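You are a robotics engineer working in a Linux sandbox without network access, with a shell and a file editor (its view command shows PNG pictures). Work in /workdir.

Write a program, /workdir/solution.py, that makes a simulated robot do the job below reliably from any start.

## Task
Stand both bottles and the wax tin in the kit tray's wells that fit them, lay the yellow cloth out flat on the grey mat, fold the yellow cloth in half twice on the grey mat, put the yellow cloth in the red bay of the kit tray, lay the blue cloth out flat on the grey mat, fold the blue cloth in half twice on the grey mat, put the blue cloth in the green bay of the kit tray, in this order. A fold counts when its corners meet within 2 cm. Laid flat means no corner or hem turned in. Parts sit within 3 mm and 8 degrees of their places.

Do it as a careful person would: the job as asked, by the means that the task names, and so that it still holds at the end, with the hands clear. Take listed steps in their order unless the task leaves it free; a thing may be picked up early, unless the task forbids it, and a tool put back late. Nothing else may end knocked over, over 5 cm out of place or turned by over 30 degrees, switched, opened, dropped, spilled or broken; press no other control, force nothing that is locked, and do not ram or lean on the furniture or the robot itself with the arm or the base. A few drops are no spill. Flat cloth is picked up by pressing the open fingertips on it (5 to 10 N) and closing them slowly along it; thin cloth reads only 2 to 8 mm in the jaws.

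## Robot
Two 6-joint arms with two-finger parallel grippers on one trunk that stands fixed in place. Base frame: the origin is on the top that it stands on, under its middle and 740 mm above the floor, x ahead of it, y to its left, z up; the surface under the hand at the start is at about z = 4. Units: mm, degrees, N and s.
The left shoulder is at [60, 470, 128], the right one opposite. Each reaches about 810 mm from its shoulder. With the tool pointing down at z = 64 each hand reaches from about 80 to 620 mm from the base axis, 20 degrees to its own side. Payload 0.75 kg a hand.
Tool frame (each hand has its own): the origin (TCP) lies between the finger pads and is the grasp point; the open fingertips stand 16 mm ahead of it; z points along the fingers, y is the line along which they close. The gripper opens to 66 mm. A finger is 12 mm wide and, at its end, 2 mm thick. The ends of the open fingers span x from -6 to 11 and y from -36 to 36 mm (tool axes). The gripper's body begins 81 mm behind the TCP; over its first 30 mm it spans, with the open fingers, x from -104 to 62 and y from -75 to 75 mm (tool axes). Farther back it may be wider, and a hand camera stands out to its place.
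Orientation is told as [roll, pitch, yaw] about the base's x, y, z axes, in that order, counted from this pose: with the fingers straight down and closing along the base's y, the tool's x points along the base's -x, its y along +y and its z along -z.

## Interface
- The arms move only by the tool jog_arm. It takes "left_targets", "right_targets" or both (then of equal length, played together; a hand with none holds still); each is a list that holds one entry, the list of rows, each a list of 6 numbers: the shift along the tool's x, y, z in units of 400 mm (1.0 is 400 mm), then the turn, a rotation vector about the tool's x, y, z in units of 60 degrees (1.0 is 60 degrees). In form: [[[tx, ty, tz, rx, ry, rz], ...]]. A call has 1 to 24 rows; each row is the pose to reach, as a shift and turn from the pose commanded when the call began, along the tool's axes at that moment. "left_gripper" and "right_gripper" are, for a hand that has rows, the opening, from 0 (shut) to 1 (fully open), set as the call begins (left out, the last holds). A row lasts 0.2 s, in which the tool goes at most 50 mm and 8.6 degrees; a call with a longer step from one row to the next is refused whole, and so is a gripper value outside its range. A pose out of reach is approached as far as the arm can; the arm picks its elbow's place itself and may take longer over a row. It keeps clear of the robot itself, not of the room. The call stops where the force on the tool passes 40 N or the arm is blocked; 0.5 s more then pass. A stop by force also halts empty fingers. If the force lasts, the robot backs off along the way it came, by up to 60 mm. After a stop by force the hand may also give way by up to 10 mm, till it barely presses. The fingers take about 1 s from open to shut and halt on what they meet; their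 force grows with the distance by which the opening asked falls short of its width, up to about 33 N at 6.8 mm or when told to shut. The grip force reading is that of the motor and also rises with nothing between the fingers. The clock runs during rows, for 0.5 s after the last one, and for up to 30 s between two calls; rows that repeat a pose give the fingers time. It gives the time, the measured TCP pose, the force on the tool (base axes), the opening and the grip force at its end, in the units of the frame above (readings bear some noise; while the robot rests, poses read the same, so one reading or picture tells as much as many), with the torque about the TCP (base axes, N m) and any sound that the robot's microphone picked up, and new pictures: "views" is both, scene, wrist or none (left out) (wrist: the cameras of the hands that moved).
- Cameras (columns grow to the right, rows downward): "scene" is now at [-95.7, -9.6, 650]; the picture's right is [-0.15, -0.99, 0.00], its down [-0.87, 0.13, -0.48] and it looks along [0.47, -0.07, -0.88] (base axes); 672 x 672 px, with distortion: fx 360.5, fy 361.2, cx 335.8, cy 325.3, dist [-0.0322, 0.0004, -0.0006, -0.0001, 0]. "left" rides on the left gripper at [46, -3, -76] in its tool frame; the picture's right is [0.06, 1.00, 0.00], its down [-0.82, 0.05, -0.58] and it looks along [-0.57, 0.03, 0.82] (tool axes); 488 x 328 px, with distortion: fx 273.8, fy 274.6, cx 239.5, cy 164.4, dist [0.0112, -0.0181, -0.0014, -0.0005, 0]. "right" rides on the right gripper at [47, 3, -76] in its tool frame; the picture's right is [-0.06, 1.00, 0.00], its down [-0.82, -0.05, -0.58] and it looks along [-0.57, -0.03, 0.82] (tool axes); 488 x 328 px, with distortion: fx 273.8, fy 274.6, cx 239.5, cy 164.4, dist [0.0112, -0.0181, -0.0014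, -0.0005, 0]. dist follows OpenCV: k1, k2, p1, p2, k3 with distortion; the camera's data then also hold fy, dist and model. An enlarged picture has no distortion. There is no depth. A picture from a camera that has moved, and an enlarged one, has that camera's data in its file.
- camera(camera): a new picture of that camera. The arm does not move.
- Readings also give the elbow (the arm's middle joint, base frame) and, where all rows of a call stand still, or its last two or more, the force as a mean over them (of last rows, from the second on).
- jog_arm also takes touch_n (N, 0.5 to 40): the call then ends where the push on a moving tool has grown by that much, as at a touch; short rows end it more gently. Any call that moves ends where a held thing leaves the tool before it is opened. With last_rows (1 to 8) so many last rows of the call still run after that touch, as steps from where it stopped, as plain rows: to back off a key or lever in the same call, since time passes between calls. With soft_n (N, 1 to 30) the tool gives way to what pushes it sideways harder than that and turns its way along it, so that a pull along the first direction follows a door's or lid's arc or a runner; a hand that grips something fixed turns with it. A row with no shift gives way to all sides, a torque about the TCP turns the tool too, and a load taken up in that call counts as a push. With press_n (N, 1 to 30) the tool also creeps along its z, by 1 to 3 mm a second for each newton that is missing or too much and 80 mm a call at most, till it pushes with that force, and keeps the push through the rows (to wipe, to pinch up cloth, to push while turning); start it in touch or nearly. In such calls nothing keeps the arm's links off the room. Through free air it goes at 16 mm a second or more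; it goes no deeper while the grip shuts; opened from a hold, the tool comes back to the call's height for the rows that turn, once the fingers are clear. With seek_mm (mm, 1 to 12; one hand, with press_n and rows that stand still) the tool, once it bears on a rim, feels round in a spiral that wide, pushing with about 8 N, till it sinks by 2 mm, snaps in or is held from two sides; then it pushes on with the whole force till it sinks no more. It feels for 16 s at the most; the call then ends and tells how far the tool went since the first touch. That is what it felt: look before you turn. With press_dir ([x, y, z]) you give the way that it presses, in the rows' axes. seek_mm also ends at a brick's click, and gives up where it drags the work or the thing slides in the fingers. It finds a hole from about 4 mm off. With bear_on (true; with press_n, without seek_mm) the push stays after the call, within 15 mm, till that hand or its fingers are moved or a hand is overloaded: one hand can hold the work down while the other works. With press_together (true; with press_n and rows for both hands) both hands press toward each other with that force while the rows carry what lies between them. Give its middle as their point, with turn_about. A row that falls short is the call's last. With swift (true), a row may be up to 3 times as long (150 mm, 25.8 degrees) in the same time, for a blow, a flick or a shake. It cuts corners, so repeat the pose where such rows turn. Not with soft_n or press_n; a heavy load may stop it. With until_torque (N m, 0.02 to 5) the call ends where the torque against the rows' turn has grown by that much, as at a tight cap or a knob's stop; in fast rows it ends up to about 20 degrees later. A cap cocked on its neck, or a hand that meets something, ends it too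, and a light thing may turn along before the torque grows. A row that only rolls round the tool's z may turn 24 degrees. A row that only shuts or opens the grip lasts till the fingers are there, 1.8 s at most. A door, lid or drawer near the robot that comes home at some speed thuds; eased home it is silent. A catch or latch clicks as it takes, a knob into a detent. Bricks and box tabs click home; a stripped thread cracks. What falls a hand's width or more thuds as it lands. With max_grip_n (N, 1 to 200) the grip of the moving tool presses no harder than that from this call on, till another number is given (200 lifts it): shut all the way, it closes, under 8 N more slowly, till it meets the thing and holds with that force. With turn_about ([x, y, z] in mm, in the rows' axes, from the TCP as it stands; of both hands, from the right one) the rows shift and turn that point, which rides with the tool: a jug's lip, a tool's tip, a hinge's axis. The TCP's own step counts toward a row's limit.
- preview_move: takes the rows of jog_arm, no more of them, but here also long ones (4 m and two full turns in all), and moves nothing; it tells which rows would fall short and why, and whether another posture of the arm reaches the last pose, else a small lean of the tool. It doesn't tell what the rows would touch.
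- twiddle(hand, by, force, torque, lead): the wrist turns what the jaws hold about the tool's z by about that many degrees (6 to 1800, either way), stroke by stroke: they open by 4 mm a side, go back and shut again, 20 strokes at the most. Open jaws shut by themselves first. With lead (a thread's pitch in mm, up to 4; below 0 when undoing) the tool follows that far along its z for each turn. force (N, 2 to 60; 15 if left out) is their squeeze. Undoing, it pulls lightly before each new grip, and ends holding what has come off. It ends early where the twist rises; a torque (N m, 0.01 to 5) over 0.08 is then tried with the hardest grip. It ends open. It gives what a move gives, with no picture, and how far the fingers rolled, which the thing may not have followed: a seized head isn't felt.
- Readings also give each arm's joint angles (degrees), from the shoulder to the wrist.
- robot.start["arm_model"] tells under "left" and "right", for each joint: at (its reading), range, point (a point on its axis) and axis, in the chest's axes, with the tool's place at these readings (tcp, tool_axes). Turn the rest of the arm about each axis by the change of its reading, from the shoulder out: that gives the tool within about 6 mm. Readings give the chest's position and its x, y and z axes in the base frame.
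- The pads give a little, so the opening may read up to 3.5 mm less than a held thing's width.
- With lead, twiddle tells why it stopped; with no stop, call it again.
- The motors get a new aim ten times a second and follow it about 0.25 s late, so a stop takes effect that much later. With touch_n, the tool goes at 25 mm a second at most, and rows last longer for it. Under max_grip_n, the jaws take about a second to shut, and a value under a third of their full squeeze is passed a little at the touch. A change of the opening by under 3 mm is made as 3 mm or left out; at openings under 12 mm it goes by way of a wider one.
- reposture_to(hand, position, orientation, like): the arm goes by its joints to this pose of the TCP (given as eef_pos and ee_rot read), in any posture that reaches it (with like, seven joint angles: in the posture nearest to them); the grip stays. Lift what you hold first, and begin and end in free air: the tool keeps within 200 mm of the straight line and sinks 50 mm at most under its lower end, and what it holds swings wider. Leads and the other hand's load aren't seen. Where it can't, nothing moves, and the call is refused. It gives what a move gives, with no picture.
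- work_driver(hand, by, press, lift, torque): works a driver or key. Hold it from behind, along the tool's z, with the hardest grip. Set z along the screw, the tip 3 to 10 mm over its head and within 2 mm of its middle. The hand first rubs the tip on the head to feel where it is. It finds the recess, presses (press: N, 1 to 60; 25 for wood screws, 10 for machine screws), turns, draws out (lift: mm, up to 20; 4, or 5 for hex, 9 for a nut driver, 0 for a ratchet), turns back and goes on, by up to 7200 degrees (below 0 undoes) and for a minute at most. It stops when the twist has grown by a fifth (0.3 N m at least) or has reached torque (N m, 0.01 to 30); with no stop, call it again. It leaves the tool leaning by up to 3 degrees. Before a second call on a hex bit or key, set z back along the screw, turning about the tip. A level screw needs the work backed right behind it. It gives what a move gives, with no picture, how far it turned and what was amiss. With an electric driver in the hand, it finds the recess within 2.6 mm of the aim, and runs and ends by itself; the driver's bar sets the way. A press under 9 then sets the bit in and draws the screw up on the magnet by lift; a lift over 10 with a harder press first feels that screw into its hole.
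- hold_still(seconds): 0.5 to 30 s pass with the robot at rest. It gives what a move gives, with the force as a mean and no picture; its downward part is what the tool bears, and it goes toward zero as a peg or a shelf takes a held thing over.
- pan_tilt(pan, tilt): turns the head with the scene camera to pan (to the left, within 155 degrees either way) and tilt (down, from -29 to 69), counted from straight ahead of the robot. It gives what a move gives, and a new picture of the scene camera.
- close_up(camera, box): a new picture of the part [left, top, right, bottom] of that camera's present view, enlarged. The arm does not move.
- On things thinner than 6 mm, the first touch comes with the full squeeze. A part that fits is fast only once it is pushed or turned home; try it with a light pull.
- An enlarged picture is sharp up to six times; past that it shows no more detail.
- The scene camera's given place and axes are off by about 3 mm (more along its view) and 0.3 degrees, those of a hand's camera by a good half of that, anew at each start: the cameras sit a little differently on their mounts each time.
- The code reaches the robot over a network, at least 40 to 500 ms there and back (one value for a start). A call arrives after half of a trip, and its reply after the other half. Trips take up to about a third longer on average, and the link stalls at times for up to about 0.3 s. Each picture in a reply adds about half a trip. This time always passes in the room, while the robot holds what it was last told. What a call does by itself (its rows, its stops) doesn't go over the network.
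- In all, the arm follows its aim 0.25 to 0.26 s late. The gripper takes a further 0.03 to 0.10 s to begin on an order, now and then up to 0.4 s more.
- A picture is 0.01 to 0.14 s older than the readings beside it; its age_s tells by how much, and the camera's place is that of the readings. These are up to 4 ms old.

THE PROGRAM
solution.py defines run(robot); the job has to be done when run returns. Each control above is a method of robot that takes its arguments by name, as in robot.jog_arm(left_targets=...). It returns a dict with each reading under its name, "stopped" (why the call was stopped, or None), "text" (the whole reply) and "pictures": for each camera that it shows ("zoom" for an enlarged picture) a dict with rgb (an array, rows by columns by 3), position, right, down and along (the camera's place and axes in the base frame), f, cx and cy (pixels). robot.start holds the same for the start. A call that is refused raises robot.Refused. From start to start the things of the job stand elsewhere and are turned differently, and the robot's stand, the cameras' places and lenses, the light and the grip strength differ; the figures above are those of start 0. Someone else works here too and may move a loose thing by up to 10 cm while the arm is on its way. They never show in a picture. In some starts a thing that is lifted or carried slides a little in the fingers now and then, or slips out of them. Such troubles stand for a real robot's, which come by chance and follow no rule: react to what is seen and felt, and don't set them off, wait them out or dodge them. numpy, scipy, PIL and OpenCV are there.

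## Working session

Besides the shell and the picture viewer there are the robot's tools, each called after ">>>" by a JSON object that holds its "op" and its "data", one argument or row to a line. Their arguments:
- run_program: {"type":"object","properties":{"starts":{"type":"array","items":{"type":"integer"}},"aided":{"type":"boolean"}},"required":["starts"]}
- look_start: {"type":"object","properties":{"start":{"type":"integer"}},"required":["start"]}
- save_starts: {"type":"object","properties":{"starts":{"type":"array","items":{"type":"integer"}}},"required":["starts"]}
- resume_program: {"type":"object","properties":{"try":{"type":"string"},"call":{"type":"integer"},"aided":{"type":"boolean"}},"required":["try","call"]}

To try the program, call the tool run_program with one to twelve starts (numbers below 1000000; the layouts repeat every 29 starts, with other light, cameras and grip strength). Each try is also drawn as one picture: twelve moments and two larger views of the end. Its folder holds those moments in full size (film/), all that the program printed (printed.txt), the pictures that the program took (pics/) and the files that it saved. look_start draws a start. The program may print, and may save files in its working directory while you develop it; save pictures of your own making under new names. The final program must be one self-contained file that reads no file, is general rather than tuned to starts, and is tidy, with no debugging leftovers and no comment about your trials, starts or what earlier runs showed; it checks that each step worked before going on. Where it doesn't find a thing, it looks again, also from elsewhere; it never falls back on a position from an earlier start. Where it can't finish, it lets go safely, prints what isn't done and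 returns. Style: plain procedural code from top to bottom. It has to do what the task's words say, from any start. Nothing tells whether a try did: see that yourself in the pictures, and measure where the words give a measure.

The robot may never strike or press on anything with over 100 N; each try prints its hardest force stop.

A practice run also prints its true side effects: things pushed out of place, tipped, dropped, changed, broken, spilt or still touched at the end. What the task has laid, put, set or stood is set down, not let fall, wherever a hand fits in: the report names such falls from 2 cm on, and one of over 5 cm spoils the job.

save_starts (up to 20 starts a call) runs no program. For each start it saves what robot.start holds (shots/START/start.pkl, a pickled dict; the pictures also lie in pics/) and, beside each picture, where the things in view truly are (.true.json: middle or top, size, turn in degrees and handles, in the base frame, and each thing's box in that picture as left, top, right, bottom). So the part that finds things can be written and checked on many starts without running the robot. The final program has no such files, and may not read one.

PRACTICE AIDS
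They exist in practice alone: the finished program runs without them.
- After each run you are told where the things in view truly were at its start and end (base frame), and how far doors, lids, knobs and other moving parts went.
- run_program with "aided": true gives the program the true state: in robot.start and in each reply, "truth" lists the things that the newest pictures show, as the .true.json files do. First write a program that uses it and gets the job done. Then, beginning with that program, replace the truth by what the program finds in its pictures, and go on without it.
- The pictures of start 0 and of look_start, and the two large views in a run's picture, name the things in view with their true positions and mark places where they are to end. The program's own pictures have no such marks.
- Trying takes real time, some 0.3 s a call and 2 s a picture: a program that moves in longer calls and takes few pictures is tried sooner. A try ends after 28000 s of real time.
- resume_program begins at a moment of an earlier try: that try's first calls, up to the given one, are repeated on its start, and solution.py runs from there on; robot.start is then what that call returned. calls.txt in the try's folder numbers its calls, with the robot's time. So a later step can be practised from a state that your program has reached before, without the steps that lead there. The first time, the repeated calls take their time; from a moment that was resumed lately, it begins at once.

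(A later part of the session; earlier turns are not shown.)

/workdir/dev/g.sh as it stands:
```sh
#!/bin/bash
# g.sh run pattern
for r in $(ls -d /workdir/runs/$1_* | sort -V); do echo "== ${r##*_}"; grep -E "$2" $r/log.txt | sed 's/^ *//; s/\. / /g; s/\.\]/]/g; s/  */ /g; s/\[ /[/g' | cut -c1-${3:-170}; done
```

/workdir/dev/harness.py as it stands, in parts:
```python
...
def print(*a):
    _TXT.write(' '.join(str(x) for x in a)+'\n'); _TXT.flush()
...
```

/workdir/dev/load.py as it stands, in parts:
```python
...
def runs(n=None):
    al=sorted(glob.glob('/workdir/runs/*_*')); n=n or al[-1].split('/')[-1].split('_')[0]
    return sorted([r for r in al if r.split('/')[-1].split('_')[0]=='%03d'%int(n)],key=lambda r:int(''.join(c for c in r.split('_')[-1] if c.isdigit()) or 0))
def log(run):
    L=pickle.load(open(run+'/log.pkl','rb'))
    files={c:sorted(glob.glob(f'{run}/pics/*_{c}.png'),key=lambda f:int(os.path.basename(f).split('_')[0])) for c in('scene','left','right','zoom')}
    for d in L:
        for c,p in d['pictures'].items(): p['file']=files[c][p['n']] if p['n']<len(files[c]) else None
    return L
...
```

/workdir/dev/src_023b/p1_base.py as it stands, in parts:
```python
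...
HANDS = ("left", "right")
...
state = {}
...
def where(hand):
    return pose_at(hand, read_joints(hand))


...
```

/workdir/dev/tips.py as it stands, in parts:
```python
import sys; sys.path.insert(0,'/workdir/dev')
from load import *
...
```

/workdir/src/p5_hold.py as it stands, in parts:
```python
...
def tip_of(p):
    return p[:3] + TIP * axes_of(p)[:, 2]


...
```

View /workdir/view/a.png

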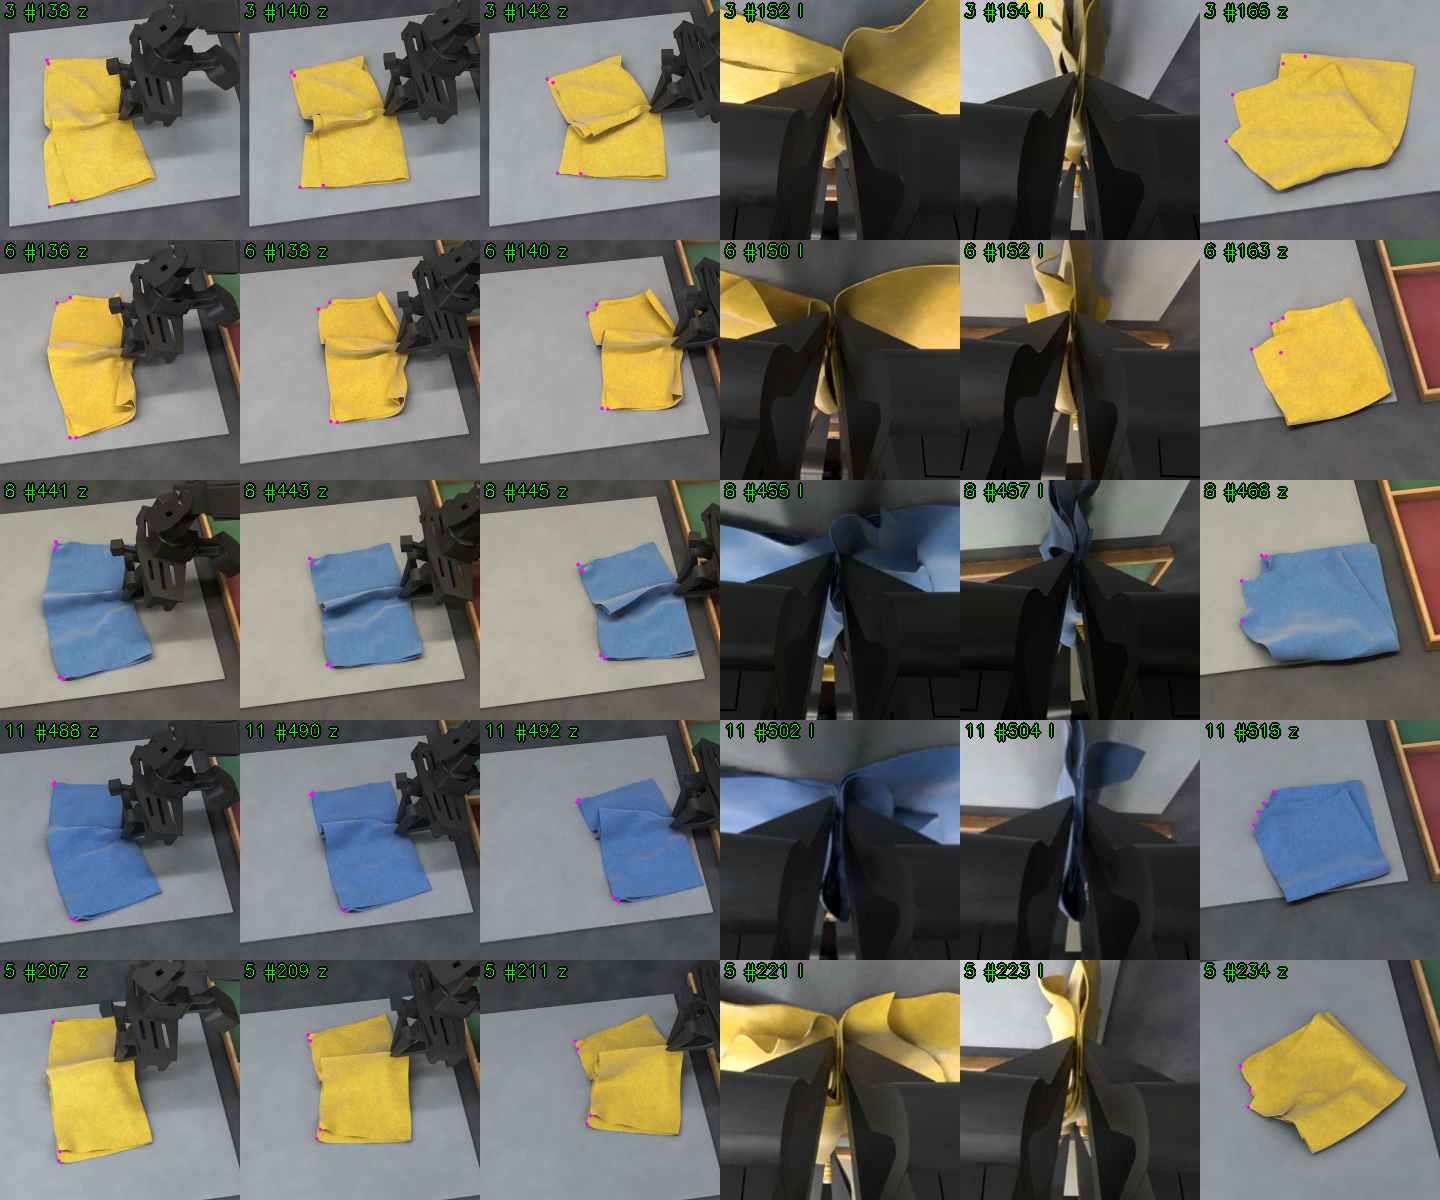

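```bash
cd /workdir; dev/g.sh 024 'CASE|FOLD1|SEEN|PRESS|STROKE|PAIR|SETBACK|GIVEUP' 200 | python3 -c "
import sys,re
out=[];on=True
for l in sys.stdin:
    l=l.strip()
    if l.startswith('CASE'): print(); print('--',*l.split()[1:4],end=': '); on=True
    elif l.startswith(('FOLD1','GIVEUP')): on=False
    elif not on: pass
    elif l.startswith('SEEN'):
        a=l.split()[3]; m=re.findall(r'([XUmo])\d+/\d+/(-?\d+)',l); mi=re.search(r'\] (\[[^]]*\]) rag (\d+)',l)
        print(a[1:]+(' '+mi.group(1)+'r'+mi.group(2)+' '+','.join(x+z for x,z in m) if m else ''),end=' | ')
    elif l.startswith('PRESS'): print('P'+l.split()[1],end='')
    elif l.startswith('STROKE'): print('('+','.join(l.split()[1:])+')',end=' ')
    elif l.startswith('PAIR'): print('L' if 'None' not in l else 'H',end=' ')
    elif l.startswith('SETBACK'): print('!'+l[8:26],end=' ')
"
```

```text
-- 0 yellow iron=contact: .39 | L .98 [5 13 6 6]r9 o7,U12,m1,o1 | P0(-3,4) P1(2,-34) .55 [4 4 14 59]r58 o3,U11,X1,X1 | L .97 [6 9 6 8]r11 o11,m9,o3,U11 | P1(-2,-2) P2(145,54) P3(-10,0) .88 [3 8 4 6]r11 o12,o10,o3,o10 | L .97 [2 10 10 1]r5 o1,o10,m10,o5 | P1(-4,-2) P2(0,3) P3(-11,0) .88 [2 7 5 6]r5 o1,o6,m10,o1 | L .97 [5 3 17 1]r12 U11,o5,X7,U9 | L .00 [4 15 4 10]r5 m6,X1,o1,m7 | 
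-- 1 yellow iron=2: .40 | H .37 | L .47 | L .89 [9 21 5 8]r35 o14,X6,o10,o6 | L .01 [18 3 9 3]r17 o10,o1,X1,o3 | P0(4,0) P1(4,1) P2(-7,2) .90 [5 2 9 1]r12 o4,o1,X1,o2 | L .98 [1 17 4 9]r3 o1,U10,o14,o6 | P1(4,1) P2(-1,-3) P3(176,-26) .97 [5 12 3 6]r5 o1,U16,o14,o6 | 
-- 1 blue iron=contact: .28 | H .64 | L .86 | L .01 [13 1 6 3]r3 X8,o1,o18,o1 | P0(-3,4) P2(-21,2) P3(-22,-2) .82 | L .98 [16 1 1 12]r12 U14,o8,o6,X1 | P0(-4,3) P1(68,-84) P3(-9,1) .88 | L .97 [1 12 6 9]r3 o1,U10,o1,U16 | P1(-5,-1) P2(4,-2) P3(8,1) .88 [10 8 11 2]r10 o1,U14,o1,o13 | 
-- 2 yellow iron=contact: .40 | L .50 | L .63 | L .01 [14 3 5 2]r3 U11,o1,o1,o1 | P0(-4,2) P1(0,-33) .31 [8 5 37 4]r59 U12,o1,o1,X1 | L .00 [0 6 9 11]r6 o1,o7,U15,X4 | P2(-9,0) P3(-26,-3) .92 [5 6 6 17]r8 o1,m7,o9,X3 | L .00 [14 2 21 8]r12 U12,o1,o12,U15 | P0(-2,3) P2(-10,0) P3(-14,0) .76 | 
-- 2 blue iron=4: .32 | H .39 | L .49 | L .46 | L .95 [2 6 8 23]r12 o10,o1,U10,X3 | P2(0,-2) P3(191,-23) .97 [4 3 6 18]r8 o9,o1,m15,X8 | L .98 [20 6 13 3]r10 X8,o1,U17,m9 | P0(3,-1) P2(2,-2) P3(206,-31) .98 [16 5 5 4]r10 X4,o1,o14,m7 | L .97 [13 6 11 1]r5 X7,m7,o1,U22 | 
-- 3 yellow iron=4: .38 | L .49 | L .00 [4 3 6 3]r3 o7,o5,o3,o5 | P2(3,-2) P3(200,-52) .99 [3 1 4 6]r3 o7,o5,o3,o1 | 
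-- 3 blue iron=contact: .27 | H .41 | L .69 | L .82 | L .92 [7 20 10 14]r21 o5,o1,o16,m7 | L .00 [9 5 20 5]r12 U9,o6,U19,o9 | P0(-4,4) P1(2,-56) P2(-14,1) .91 [8 4 3 9]r8 U11,o3,m22,o10 | L .97 [6 2 2 16]r5 o5,o1,o12,U9 | P2(-9,0) P3(-10,-1) .79 | 
-- 4 yellow iron=contact: .45 | H .42 | L .64 | L .97 [5 20 4 7]r13 U11,U17,m1,X1 | P0(-4,3) P1(-2,0) .90 [2 16 2 16]r12 U10,U17,X1,X1 | L .98 [11 6 6 1]r5 U9,m10,m1,o11 | P0(-2,3) P2(-14,0) P3(15,0) .66 | L .97 [3 9 9 7]r4 o1,o9,U15,m1 | P1(-5,-1) P2(-9,0) P3(-9,1) .87 | 
-- 4 blue iron=2: .25 | H .55 | L .84 | L .98 [23 10 23 7]r8 U17,U19,X3,X1 | P0(3,0) P1(3,1) P2(3,-2) .98 [8 7 16 5]r7 U14,U10,o8,X1 | L .98 [9 29 4 12]r20 U12,U14,o16,X1 | P1(4,1) P2(3,-4) P3(169,-9) .99 [10 13 3 11]r8 U11,m7,o3,X1 | L .00 [15 7 9 5]r4 U15,U11,m7,m1 | P0(4,-1) P1(4,2) .98 [12 6 11 2]r4 U15,U9,m7,m1 | 
-- 5 yellow iron=2: .39 | L .86 | L .00 [11 15 0 11]r4 U13,U11,o8,o6 | P0(5,0) P1(36,-43) P3(3,1) .94 [8 11 6 10]r4 U11,U11,o10,o6 | L .99 [12 7 16 6]r8 o6,o5,X3,o1 | P0(4,1) P2(3,0) P3(145,-39) .99 [7 3 6 4]r5 o4,o3,m1,o1 | 
-- 5 blue iron=contact: .28 | H .40 | L .50 | L .30 | L !the cloth was not  .28 | L .28 | L .38 | L .74 | L .95 [6 7 9 30]r22 o14,m1,U13,U10 | 
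-- 6 yellow iron=4: .41 | L .64 | L .01 [7 3 11 7]r5 o1,o1,m9,U14 | P2(4,-3) P3(185,-36) .01 [9 1 3 8]r4 o1,o1,U11,U15 | 
-- 6 blue iron=contact: .31 | H .68 | L .01 [7 0 15 4]r4 o1,o2,U10,o11 | P2(-9,0) P3(-14,-1) .92 [11 0 5 10]r8 o1,o2,X7,o6 | L .99 [5 6 3 12]r6 o2,X7,m1,X8 | P2(-10,-1) P3(-18,-1) .94 [7 6 6 11]r5 o2,X7,o1,X8 | L .00 [6 1 11 1]r2 o1,o4,o13,o9 | P2(-13,0) P3(-11,0) .77 | L .00 [5 4 0 7]r3 o7,m5,o1,o11 | 
-- 7 yellow iron=contact: .35 | L .74 | L .99 [22 3 1 9]r19 o2,o3,o21,m4 | P0(-3,4) P2(-22,3) P3(-11,1) .88 [19 2 7 13]r23 X1,o3,o16,m1 | L .96 [27 10 3 5]r21 U13,o9,m1,o1 | P0(-3,4) P1(54,-74) P2(-4,-1) P3(11,-1) .62 | L .93 [3 18 6 15]r23 U17,X8,o2,X8 | L .98 [30 11 11 11]r22 U11,o14,X1,m1 | P0(-2,3) P1(73,-84) P2(-16,2) P3(30,3) .60 | 
-- 7 blue iron=2: .25 | H .60 | L .76 | L .98 [12 2 9 3]r4 o4,o1,o24,o15 | P0(4,0) P2(3,-1) P3(177,-39) .96 [11 1 4 2]r3 m7,o1,o11,o8 | L .70 [1 4 2 13]r117 o1,o1,o8,o5 | L .94 [7 14 1 18]r5 o1,U9,o2,U10 | P1(5,1) P2(2,-1) P3(3,1) .92 [5 12 1 16]r8 o1,o4,o1,U10 | L .95 [13 3 24 0]r19 o1,m10,o14,o10 | 
-- 8 yellow iron=2: .43 | H .48 | L .51 | L .91 [8 5 6 2]r18 o12,o1,o12,o1 | L .97 [1 7 17 8]r5 o3,o1,U14,o11 | P2(2,-2) P3(195,-35) .99 [5 5 1 8]r5 o3,o1,o15,o10 | 
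-- 8 blue iron=contact: .30 | H .51 | L .80 | L .96 [16 10 6 3]r6 U9,o1,o1,o1 | P0(-3,3) P1(-3,0) .95 [2 7 3 1]r4 U12,o1,o1,o1 | L .99 [2 21 2 0]r9 o6,U13,o10,m1 | P0(-4,2) P1(-3,-3) .91 [4 14 1 14]r9 o1,U17,o12,m1 | L .93 [12 4 9 6]r4 U12,o2,o6,o12 | L .99 [4 12 3 5]r4 o1,o13,o6,o1 | 
-- 9 yellow iron=contact: .46 | L .94 [5 19 5 6]r13 o1,m9,o1,o1 | L .01 [11 16 10 1]r3 U14,U12,o7,o2 | P0(-4,3) P1(6,-26) P2!row 1 steps farthe .89 [8 14 16 1]r11 m10,U12,m5,o2 | L .98 [24 9 6 1]r14 U14,U11,m1,m1 | P0(-4,4) P1(-12,-32) .89 [10 3 16 5]r8 o14,U12,o1,m1 | L .98 [8 13 3 2]r5 U13,U10,X1,o7 | P0(-4,4) P1(73,-91) .90 [6 8 15 2]r11 U11,U10,X1,o6 | L .99 [22 12 3 1]r10 U14,U12,o1,m1 | 
-- 9 blue iron=4: .26 | H .37 | L .82 | L .90 [9 24 1 25]r18 X1,X8,o1,X1 | L .96 [7 21 9 17]r9 U14,U23,U16,m12 | P1(4,2) P2(135,74) P3(1,1) .96 [7 17 8 13]r6 m14,U19,m15,U10 | L .00 [10 2 7 3]r5 U11,o1,o1,m3 | P0(4,-1) P1(3,1) .99 [9 2 7 4]r4 U11,o1,o1,m3 | 
-- 10 yellow iron=4: .35 | L .40 | L .57 | L .97 [1 1 11 8]r7 o4,o1,U11,m4 | P2(1,-1) P3(190,-21) .00 [1 1 1 6]r6 o4,o1,m6,o3 | 
-- 10 blue iron=contact: .24 | H .44 | L .98 [4 0 13 9]r9 o1,o3,U12,U18 | P2(-10,0) P3(-2,3) .96 [4 3 1 10]r8 o4,o2,U10,U20 | L .97 [6 6 1 26]r17 o1,m7,o13,U14 | P2(-10,0) P3(-23,-4) .97 [7 4 1 23]r13 o1,m7,X1,U14 | L .00 [6 1 18 6]r8 o1,o3,m13,U15 | P2(-7,-1) P3(-27,-5) .97 [9 3 4 6]r8 o1,o3,U12,m15 | L !the cloth was not  .96 [24 2 6 9]r14 X1,o3,U12,U15 | 
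-- 11 yellow iron=contact: .41 | H .39 | L .97 [12 5 2 3]r19 U11,o4,o1,o11 | P0(-3,3) P2(-9,0) P3(-8,1) .49 | L .01 [8 8 1 8]r3 U10,U10,o1,X1 | P0(-3,5) P1(2,-33) .59 [3 6 4 64]r58 m11,X8,X1,X1 | L .01 [7 4 4 2]r3 U13,o4,o10,o3 | P2(-7,-1) P3(-2,2) .55 | L .81 | 
-- 11 blue iron=2: .29 | H .42 | L .78 | L .00 [15 3 17 6]r4 U11,o5,U13,m1 | P0(4,-1) P1(40,-26) P2(-2,0) .95 [11 1 3 5]r6 U10,o2,o14,m1 | L .97 [6 0 9 11]r2 m8,o1,U14,X7 | P2(2,-1) P3(7,1) .95 [11 2 2 12]r4 m8,o1,o12,X6 | L .97 [8 15 0 21]r6 o1,U10,o6,U12 | P1(4,1) P2(137,79) P3(3,3) .99 [5 15 1 2]r4 o1,U10,o1,o11 | 
```

```bash
cd /workdir; cat > dev/tr2.py <<'E'
import sys; sys.path.insert(0,'/workdir/dev')
from tips import *
# tr2.py run start fname nth0 nth1: calls under fname
r=[r for r in runs(sys.argv[1]) if r.split('start')[-1]==sys.argv[2]][0]; L=log(r); k=0
for i,d in enumerate(L):
    if sys.argv[3] in d['stack'] and d['what']=='jog_arm':
        k+=1
        if int(sys.argv[4])<=k<=int(sys.argv[5]):
            state.update(pickle.loads(d['state'])); state['reply']=d
            print(i,'/'.join(d['stack'][d['stack'].index(sys.argv[3])+1:][:2]),'%.1f'%d['time'],*[f"{h[0]} {tip_of(where(h)).round()} {where(h)[3:].round()} F{np.round(d[h+'_ft_force'])} j{round(d[h+'_joint angles'][6])}" for h in HANDS],d['stopped'] or '')
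E
python3 dev/tr2.py 024 3 stroke_flat 1 24 | sed 's/\. / /g; s/\.\]/]/g; s/  */ /g; s/\[ /[/g'
```

```text
81 travel/follow 155.7 l [306 5 66] [-130 0 0] F[-7 12 -2] j-72 r [488 -157 63] [50 -0 -0] F[-11 -8 0] j-10 
82 touch_down/descend 156.8 l [310 -4 30] [-130 1 -1] F[1 -1 4] j-72 r [495 -151 31] [50 1 0] F[2 0 4] j-11 
83 touch_down/move 158.6 l [309 -2 4] [-130 0 -0] F[-3 4 11] j-71 r [491 -153 6] [50 1 0] F[5 3 16] j-11 
84 touch_down/press 159.8 l [308 -2 4] [-130 -0 -0] F[-7 11 6] j-71 r [491 -153 6] [50 0 0] F[-0 -1 3] j-11 
85 touch_down/press 160.8 l [308 -2 4] [-130 -0 -0] F[-7 10 5] j-71 r [491 -154 6] [50 0 0] F[-0 -1 5] j-11 
86 press/stay 162.3 l [309 -2 4] [-130 0 -1] F[2 -1 19] j-71 r [491 -154 6] [50 0 0] F[-0 0 6] j-11 
87 glide/move 163.3 l [309 -2 4] [-130 0 -1] F[1 1 18] j-71 r [494 -159 6] [50 -1 -0] F[-11 -8 0] j-12 
88 glide/move 164.6 l [309 -2 4] [-130 0 -1] F[-0 1 17] j-71 r [510 -174 9] [50 -0 -0] F[-5 -3 2] j-13 
89 glide/move 165.7 l [309 -2 4] [-130 0 -1] F[-0 1 16] j-71 r [519 -178 10] [50 -0 -0] F[-14 -8 1] j-14 
90 press/stay 167.2 l [309 -2 4] [-130 0 -1] F[0 2 16] j-71 r [521 -177 6] [50 0 0] F[0 0 6] j-14 
91 rise/move 168.4 l [305 3 33] [-130 -1 2] F[1 -3 -6] j-71 r [517 -179 43] [50 -1 -1] F[2 2 -6] j-14 
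92 travel/follow 171.5 l [347 -36 48] [-83 2 -4] F[-1 3 -1] j-26 r [410 -176 58] [99 0 -1] F[-7 -6 -2] j-56 stopped in row 13 (left hand): the arm was blocked (hand on the other arm); the commanded pose is now the measured one
93 touch_down/descend 173.2 l [323 -53 32] [-81 2 -5] F[-11 18 -2] j-21 r [395 -184 40] [104 1 0] F[-8 -7 0] j-60 stopped in row 6 (left hand): the arm was blocked (hand on the other arm); the commanded pose is now the measured one
94 touch_down/move 176.4 l [314 -58 16] [-80 2 -6] F[-8 16 -1] j-20 r [390 -184 24] [105 1 1] F[-1 -1 -1] j-61 stopped in row 13 (left hand): the arm was blocked (hand on the other arm); the commanded pose is now the measured one
95 touch_down/press 177.7 l [314 -58 14] [-80 2 -6] F[-5 11 1] j-20 r [390 -184 24] [105 1 1] F[-0 -0 1] j-61 
96 touch_down/press 178.7 l [315 -59 12] [-80 2 -6] F[-5 8 3] j-20 r [391 -183 25] [105 1 1] F[-1 0 3] j-61 
97 press/stay 180.2 l [315 -59 12] [-80 2 -6] F[-3 7 2] j-20 r [393 -182 6] [105 2 1] F[-0 -1 13] j-61 
98 glide/move 183.4 l [320 -54 7] [-77 2 -6] F[-8 14 -1] j-17 r [395 -181 6] [100 2 2] F[3 1 2] j-56 stopped in row 14 (left hand): the arm was blocked (hand on the other arm); the commanded pose is now the measured one
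99 glide/move 186.7 l [325 -52 7] [-75 2 -7] F[-8 13 -1] j-16 r [397 -181 7] [95 2 2] F[-2 -2 -1] j-52 stopped in row 14 (left hand): the arm was blocked (hand on the other arm); the commanded pose is now the measured one
100 glide/move 190.0 l [330 -48 7] [-74 2 -7] F[-8 14 -0] j-16 r [400 -181 7] [90 2 3] F[-3 -2 -2] j-47 stopped in row 14 (left hand): the arm was blocked (hand on the other arm); the commanded pose is now the measured one
101 press/stay 191.5 l [331 -50 5] [-74 2 -7] F[-7 12 6] j-16 r [399 -181 7] [90 2 3] F[-2 -2 -1] j-47 
102 rise/move 192.7 l [327 -48 39] [-74 1 -6] F[1 -4 -6] j-16 r [396 -183 58] [90 1 2] F[2 0 -6] j-47 
305 travel/follow 572.9 l [294 56 72] [-134 0 -0] F[-6 9 1] j-78 r [465 -114 67] [46 -0 0] F[-12 -11 -1] j-2 
306 touch_down/descend 573.9 l [302 49 30] [-135 0 -1] F[1 -2 5] j-78 r [471 -109 31] [46 0 1] F[1 1 4] j-2 
```

```bash
cd /workdir; ls; wc -l src/*.py dev/*.py; cat src/p1_base.py
```

```text
dev
pics
runs
shots
solution.py
src
start0
view
   299 src/p1_base.py
   338 src/p2_sight.py
   327 src/p3_items.py
   116 src/p4_cloth.py
   228 src/p5_hold.py
   196 src/p6_spread.py
   106 src/p7_fold.py
    16 dev/a.py
    33 dev/bl.py
    18 dev/check.py
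    13 dev/common.py
    19 dev/e1.py
    43 dev/e10.py
     5 dev/e11.py
    66 dev/e12.py
    50 dev/e13.py
    34 dev/e14.py
    37 dev/e15.py
    38 dev/e16.py
    35 dev/e17.py
    39 dev/e18.py
    24 dev/e2.py
    24 dev/e3.py
    45 dev/e4.py
    48 dev/e5.py
    18 dev/e6.py
    49 dev/e7.py
    24 dev/e8.py
    59 dev/e9.py
    77 dev/edge.py
    16 dev/f.py
    21 dev/fe.py
    30 dev/fr.py
    17 dev/fs.py
    25 dev/geo.py
    17 dev/gl.py
    47 dev/harness.py
    12 dev/it.py
     1 dev/keys.py
    37 dev/kin0.py
    30 dev/lays.py
    67 dev/lib0.py
    23 dev/load.py
    18 dev/log1.py
    10 dev/m.py
    18 dev/mont.py
    26 dev/pairs.py
    42 dev/pairs2.py
    18 dev/pin.py
     8 dev/plot.py
    22 dev/pr.py
    11 dev/q.py
    31 dev/replay.py
     1 dev/resume.py
    19 dev/rs.py
    23 dev/s.py
    15 dev/sh.py
    44 dev/sim.py
    23 dev/sp.py
    22 dev/st.py
    18 dev/t1.py
     8 dev/t10.py
     8 dev/t11.py
     9 dev/t12.py
    10 dev/t13.py
    17 dev/t14.py
    15 dev/t15.py
    22 dev/t16.py
    17 dev/t17.py
     7 dev/t18.py
    13 dev/t19.py
    15 dev/t2.py
    22 dev/t3.py
    49 dev/t4.py
    25 dev/t5.py
    31 dev/t6.py
     7 dev/t7.py
    14 dev/t8.py
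    20 dev/t9.py
    31 dev/tips.py
     8 dev/tr.py
    22 dev/tr12.py
    31 dev/tr12b.py
    10 dev/tr2.py
    12 dev/v12.py
    13 dev/v12b.py
    15 dev/v12c.py
     9 dev/w.py
    13 dev/wr.py
    14 dev/z.py
    17 dev/zz.py
  3640 total
"""Stock the care kit: stand the bottles and the tin in their wells, then spread, fold and stow both cloths.

Lengths are in mm and angles in degrees. A hand's pose is [x, y, z, yaw, lean x, lean y]: the place of the
TCP, the heading that its camera faces, and the way that the fingers lean from straight down.
"""
import cv2
import numpy as np
from scipy.ndimage import gaussian_filter1d, minimum_filter1d
from scipy.optimize import least_squares
from scipy.spatial.transform import Rotation

HANDS = ("left", "right")
SIDE = {"left": 1.0, "right": -1.0}
FINGERS_DOWN = np.diag([-1.0, 1.0, -1.0])
REAL_JOINTS = [0, 1, 3, 4, 5, 6]
FULL_GAP = 66.0
TIP = 16.0

state = {}


class GiveUp(Exception):
    """A step cannot be finished."""


class Setback(Exception):
    """A move with cloth went wrong: let go, look again and go on from what is seen."""


# ---------------------------------------------------------------- geometry

def wrap(angle, period=360.0):
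    return (angle + period / 2) % period - period / 2


def unit(vector):
    return np.asarray(vector, float) / max(np.linalg.norm(vector), 1e-9)


def heading(vector):
    return np.degrees(np.arctan2(vector[1], vector[0]))


def toward(angle):
    return np.array([np.cos(np.radians(angle)), np.sin(np.radians(angle))])


def distance(a, b):
    return np.linalg.norm(np.asarray(a, float)[:2] - np.asarray(b, float)[:2])


def turn_y(angle):
    c, s = toward(angle)
    return np.array([[c, 0, s], [0, 1, 0], [-s, 0, c]])


def turn_z(angle):
    c, s = toward(angle)
    return np.array([[c, -s, 0], [s, c, 0], [0, 0, 1]])


def turn_by(vector):
    return cv2.Rodrigues(np.radians(np.asarray(vector, float)))[0]


def pose(place, z, yaw=0.0, lean=(0.0, 0.0)):
    return np.array([place[0], place[1], z, yaw, lean[0], lean[1]], float)


def shifted(p, by):
    return p + np.r_[by, np.zeros(6 - len(by))]


def at_height(p, z):
    return np.r_[p[:2], z, p[3:]]


def axes_of(p):
    return turn_by([p[5], -p[4], 0]) @ turn_z(p[3]) @ FINGERS_DOWN


# ---------------------------------------------------------------- kinematics

def arm_from_model(start, hand):
    """Link lengths of an arm. Its errors (joint zeros, seat, camera mount) are found by calibrate_hand."""
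    model = start["arm_model"][hand]
    points = np.array(model["point"])
    upper = points[3] - points[1]
    return {"shoulder": points[1] + start["chest position"],
            "upper": np.linalg.norm(upper),
            "crook": heading([upper[2], upper[:2] @ toward(-SIDE[hand] * model["at"][0])]) - model["at"][1],
            "fore": np.linalg.norm(points[5] - points[3]),
            "hand": np.linalg.norm(np.array(model["tcp"]) - points[5]),
            "range": np.array(model["range"])[REAL_JOINTS],
            "errors": np.zeros(17)}


def forward(hand, q):
    """Place and axes of the tool that the joint angles q stand for."""
    arm, s = state["arm"][hand], -SIDE[hand]
    waist = turn_z(s * q[0])
    fore = waist @ turn_y(q[1] + q[2])
    axes = fore @ turn_z(s * q[3]) @ turn_y(q[4]) @ turn_z(s * q[5])
    elbow = arm["shoulder"] + arm["upper"] * (waist @ turn_y(q[1] + arm["crook"]))[:, 2]
    return elbow + arm["fore"] * fore[:, 2] + arm["hand"] * axes[:, 2], axes


def inverse(hand, place, axes):
    """Joint angles (elbow up) for a tool pose, and by how much the wrist is within the arm's reach."""
    arm, s = state["arm"][hand], -SIDE[hand]
    wrist = place - arm["hand"] * axes[:, 2] - arm["shoulder"]
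    a, b, far = arm["upper"], arm["fore"], np.linalg.norm(wrist)
    slope = np.degrees(np.arccos(wrist[2] / far))
    upper = slope - np.degrees(np.arccos(np.clip((a * a + far * far - b * b) / (2 * a * far), -1, 1)))
    fore = slope + np.degrees(np.arccos(np.clip((b * b + far * far - a * a) / (2 * b * far), -1, 1)))
    rest = (turn_z(heading(wrist)) @ turn_y(fore)).T @ axes
    q = [s * heading(wrist), upper - arm["crook"], fore - upper + arm["crook"], s * heading(rest[:, 2]),
         np.degrees(np.arccos(np.clip(rest[2, 2], -1, 1))), s * heading([-rest[2, 0], rest[2, 1]])]
    return np.array(q), a + b - far


def true_tool(hand, q, errors=None):
    """Where the tool truly is when the joints read q."""
    arm = state["arm"][hand]
    errors = arm["errors"] if errors is None else errors
    place, axes = forward(hand, q + errors[:6])
    seat = turn_by([errors[9], errors[10], 0])
    return arm["shoulder"] + errors[6:9] + seat @ (place - arm["shoulder"]), seat @ axes


def joints_for(hand, p):
    """The joint readings at which the tool truly has the pose p, and the reach that is left."""
    arm = state["arm"][hand]
    errors = arm["errors"]
    seat = turn_by([errors[9], errors[10], 0])
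    place = arm["shoulder"] + seat.T @ (p[:3] - arm["shoulder"] - errors[6:9])
    q, spare = inverse(hand, place, seat.T @ axes_of(p))
    return q - errors[:6], spare


def reachable(hand, p, spare=10.0):
    q, left_over = joints_for(hand, p)
    limits = state["arm"][hand]["range"]
    return bool(left_over > spare and q[4] > 18 and abs(q[3]) < 95
                and np.all(q > limits[:, 0] + 4) and np.all(q < limits[:, 1] - 4))


def outward(hand, place):
    """Heading from the hand's shoulder to a place."""
    return heading(np.asarray(place)[:2] - state["arm"][hand]["shoulder"][:2])


def read_tool(hand):
    reply = state["reply"]
    axes = Rotation.from_euler("xyz", reply[hand + "_ee_rot"], degrees=True).as_matrix() @ FINGERS_DOWN
    return np.array(reply[hand + "_eef_pos"], float), axes


def read_joints(hand):
    return inverse(hand, *read_tool(hand))[0]


def pose_at(hand, q):
    """The hand's true pose at the joint readings q."""
    place, axes = true_tool(hand, q)
    lean = unit(axes[:2, 2]) * np.degrees(np.arccos(np.clip(-axes[2, 2], -1, 1)))
    upright = turn_by([-lean[1], lean[0], 0]) @ axes
    return facing(hand, np.r_[place, heading(-upright[:, 0]), lean])


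def facing(hand, p):
    """The same pose, with its yaw counted the way round that the wrist can turn."""
    out = outward(hand, p)
    return np.r_[p[:3], out + wrap(p[3] - out), p[4:]]


def where(hand):
    return pose_at(hand, read_joints(hand))


def gap(hand):
    return state["reply"][hand + "_finger_gap"]


# ---------------------------------------------------------------- motion

def resync(hand):
    """Count the next rows from where the hand has got to."""
    state["command"][hand] = read_tool(hand)
    state["aim"][hand] = where(hand)


def follow(paths, gaps=None, **options):
    """Play one pose a row for each hand in paths. Returns why the robot stopped early, or None."""
    views = options.pop("views", None)
    count = len(next(iter(paths.values())))
    for first in range(0, count, 24):
        order, goals = dict(options), {}
        for hand, path in paths.items():
            place, axes = state["command"][hand]
            goals[hand] = [forward(hand, joints_for(hand, p)[0]) for p in path[first:first + 24]]
            order[hand + "_targets"] = [[
                np.r_[axes.T @ (to - place) / 400, Rotation.from_matrix(axes.T @ turn).as_rotvec(degrees=True) / 60]
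                .round(6).tolist() for to, turn in goals[hand]]]
            if gaps and hand in gaps:
                order[hand + "_gripper"] = float(np.clip(gaps[hand] / FULL_GAP, 0, 1))
        if views and first + 24 >= count:
            order["views"] = views
        state["reply"] = state["robot"].jog_arm(**order)
        for hand, path in paths.items():
            state["command"][hand] = goals[hand][-1]
            state["aim"][hand] = np.array(path[first:first + 24][-1], float)
            if state["reply"]["stopped"] or "press_n" in options or "soft_n" in options:
                resync(hand)
        if state["reply"]["stopped"]:
            return state["reply"]["stopped"]
    return None


def turn_between(a, b):
    return np.degrees(np.arccos(np.clip((np.trace(axes_of(a).T @ axes_of(b)) - 1) / 2, -1, 1)))


def rows_between(a, b, pace):
    """How many rows the way from one pose to another needs, as a fraction."""
    turn = max(turn_between(a, b), np.hypot(b[3] - a[3], np.linalg.norm(b[4:] - a[4:])))
    return max(np.linalg.norm(b[:3] - a[:3]) / pace, turn / 6.5, 0.01)


def move(routes, pace=40.0, rest=0, gaps=None, **options):
    """Take each hand along straight lines through its poses, pace mm a row; the hands keep in step."""
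    routes = {hand: np.vstack([state["aim"][hand], route]) for hand, route in routes.items()}
    paths = {hand: [] for hand in routes}
    for leg in range(len(next(iter(routes.values()))) - 1):
        rows = int(np.ceil(max(rows_between(route[leg], route[leg + 1], pace) for route in routes.values())))
        for hand, route in routes.items():
            paths[hand] += list(np.linspace(route[leg], route[leg + 1], rows + 1)[1:])
    return follow({hand: path + path[-1:] * rest for hand, path in paths.items()}, gaps, **options)


def stay(hands, rows, gaps=None, **options):
    return follow({hand: [state["aim"][hand]] * rows for hand in hands}, gaps, **options)


def swing_path(hand, goal, rows):
    """Poses from the hand's aim to a goal, joint by joint and never lower than the ends."""
    first, last = joints_for(hand, state["aim"][hand])[0], joints_for(hand, goal)[0]
    roll = state["reply"][hand + "_joint angles"][6]
    first[5] = np.clip(roll + wrap(first[5] - roll), -172, 172)
    path = np.array([pose_at(hand, q) for q in np.linspace(first, last, rows + 1)])
    path[:, 2] = np.maximum(path[:, 2], np.linspace(path[0, 2], path[-1, 2], rows + 1))
    path[0] = state["aim"][hand]
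    return path


def travel(goals, gaps=None, **options):
    """Swing the hands to their goals through free air. One waits for the other where they would meet."""
    for rows in (1, 2, 3, 4, 6, 8, 10, 12, 14, 16, 18, 21, 24, 28, 32, 40, 48, 64):
        paths = {hand: swing_path(hand, goal, rows) for hand, goal in goals.items()}
        if all(np.linalg.norm(b[:3] - a[:3]) < 42 and turn_between(a, b) < 6.5 for path in paths.values() for a, b in zip(path, path[1:])):
            break
    for lag in (0, 4, -4, 8, -8, 16, -16) if len(goals) == 2 else ():
        steps = np.clip(np.arange(rows + abs(lag) + 1)[:, None] - [max(lag, 0), max(-lag, 0)], 0, rows)
        if all(clearance({"left": paths["left"][a], "right": paths["right"][b]}) > 25 for a, b in steps[3:-3:2]):
            paths = {hand: paths[hand][steps[:, k]] for k, hand in enumerate(HANDS)}
            break
    return follow({hand: list(path[1:]) for hand, path in paths.items()}, gaps, **options)


def rest_pose(hand):
    place = state["arm"][hand]["shoulder"][:2] + [180, -30 * SIDE[hand]]
    return pose(place, 270, outward(hand, place))


def park(*hands):
    """Bring the hands out of the scene camera's way."""
    away = [hand for hand in hands if np.abs(state["aim"][hand] - rest_pose(hand)).max() > 5]
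    if away:
        travel({hand: rest_pose(hand) for hand in away})


def wake(robot):
    start = robot.start
    state.clear()
    state.update(robot=robot, reply=start, command={}, aim={}, arm={hand: arm_from_model(start, hand) for hand in HANDS})
    state["mount"] = {hand: hand_view(hand, start["pictures"][hand])["mount"] for hand in HANDS}
    for hand in HANDS:
        resync(hand)


def settle(goals, within=1.5, tries=2):
    """Correct the hands until their readings agree with the goals."""
    for _ in range(tries):
        off = {hand: goal for hand, goal in goals.items() if np.linalg.norm((goal - where(hand))[:3]) > within}
        if not off:
            return
        for hand in off:
            resync(hand)
        move(off)
```

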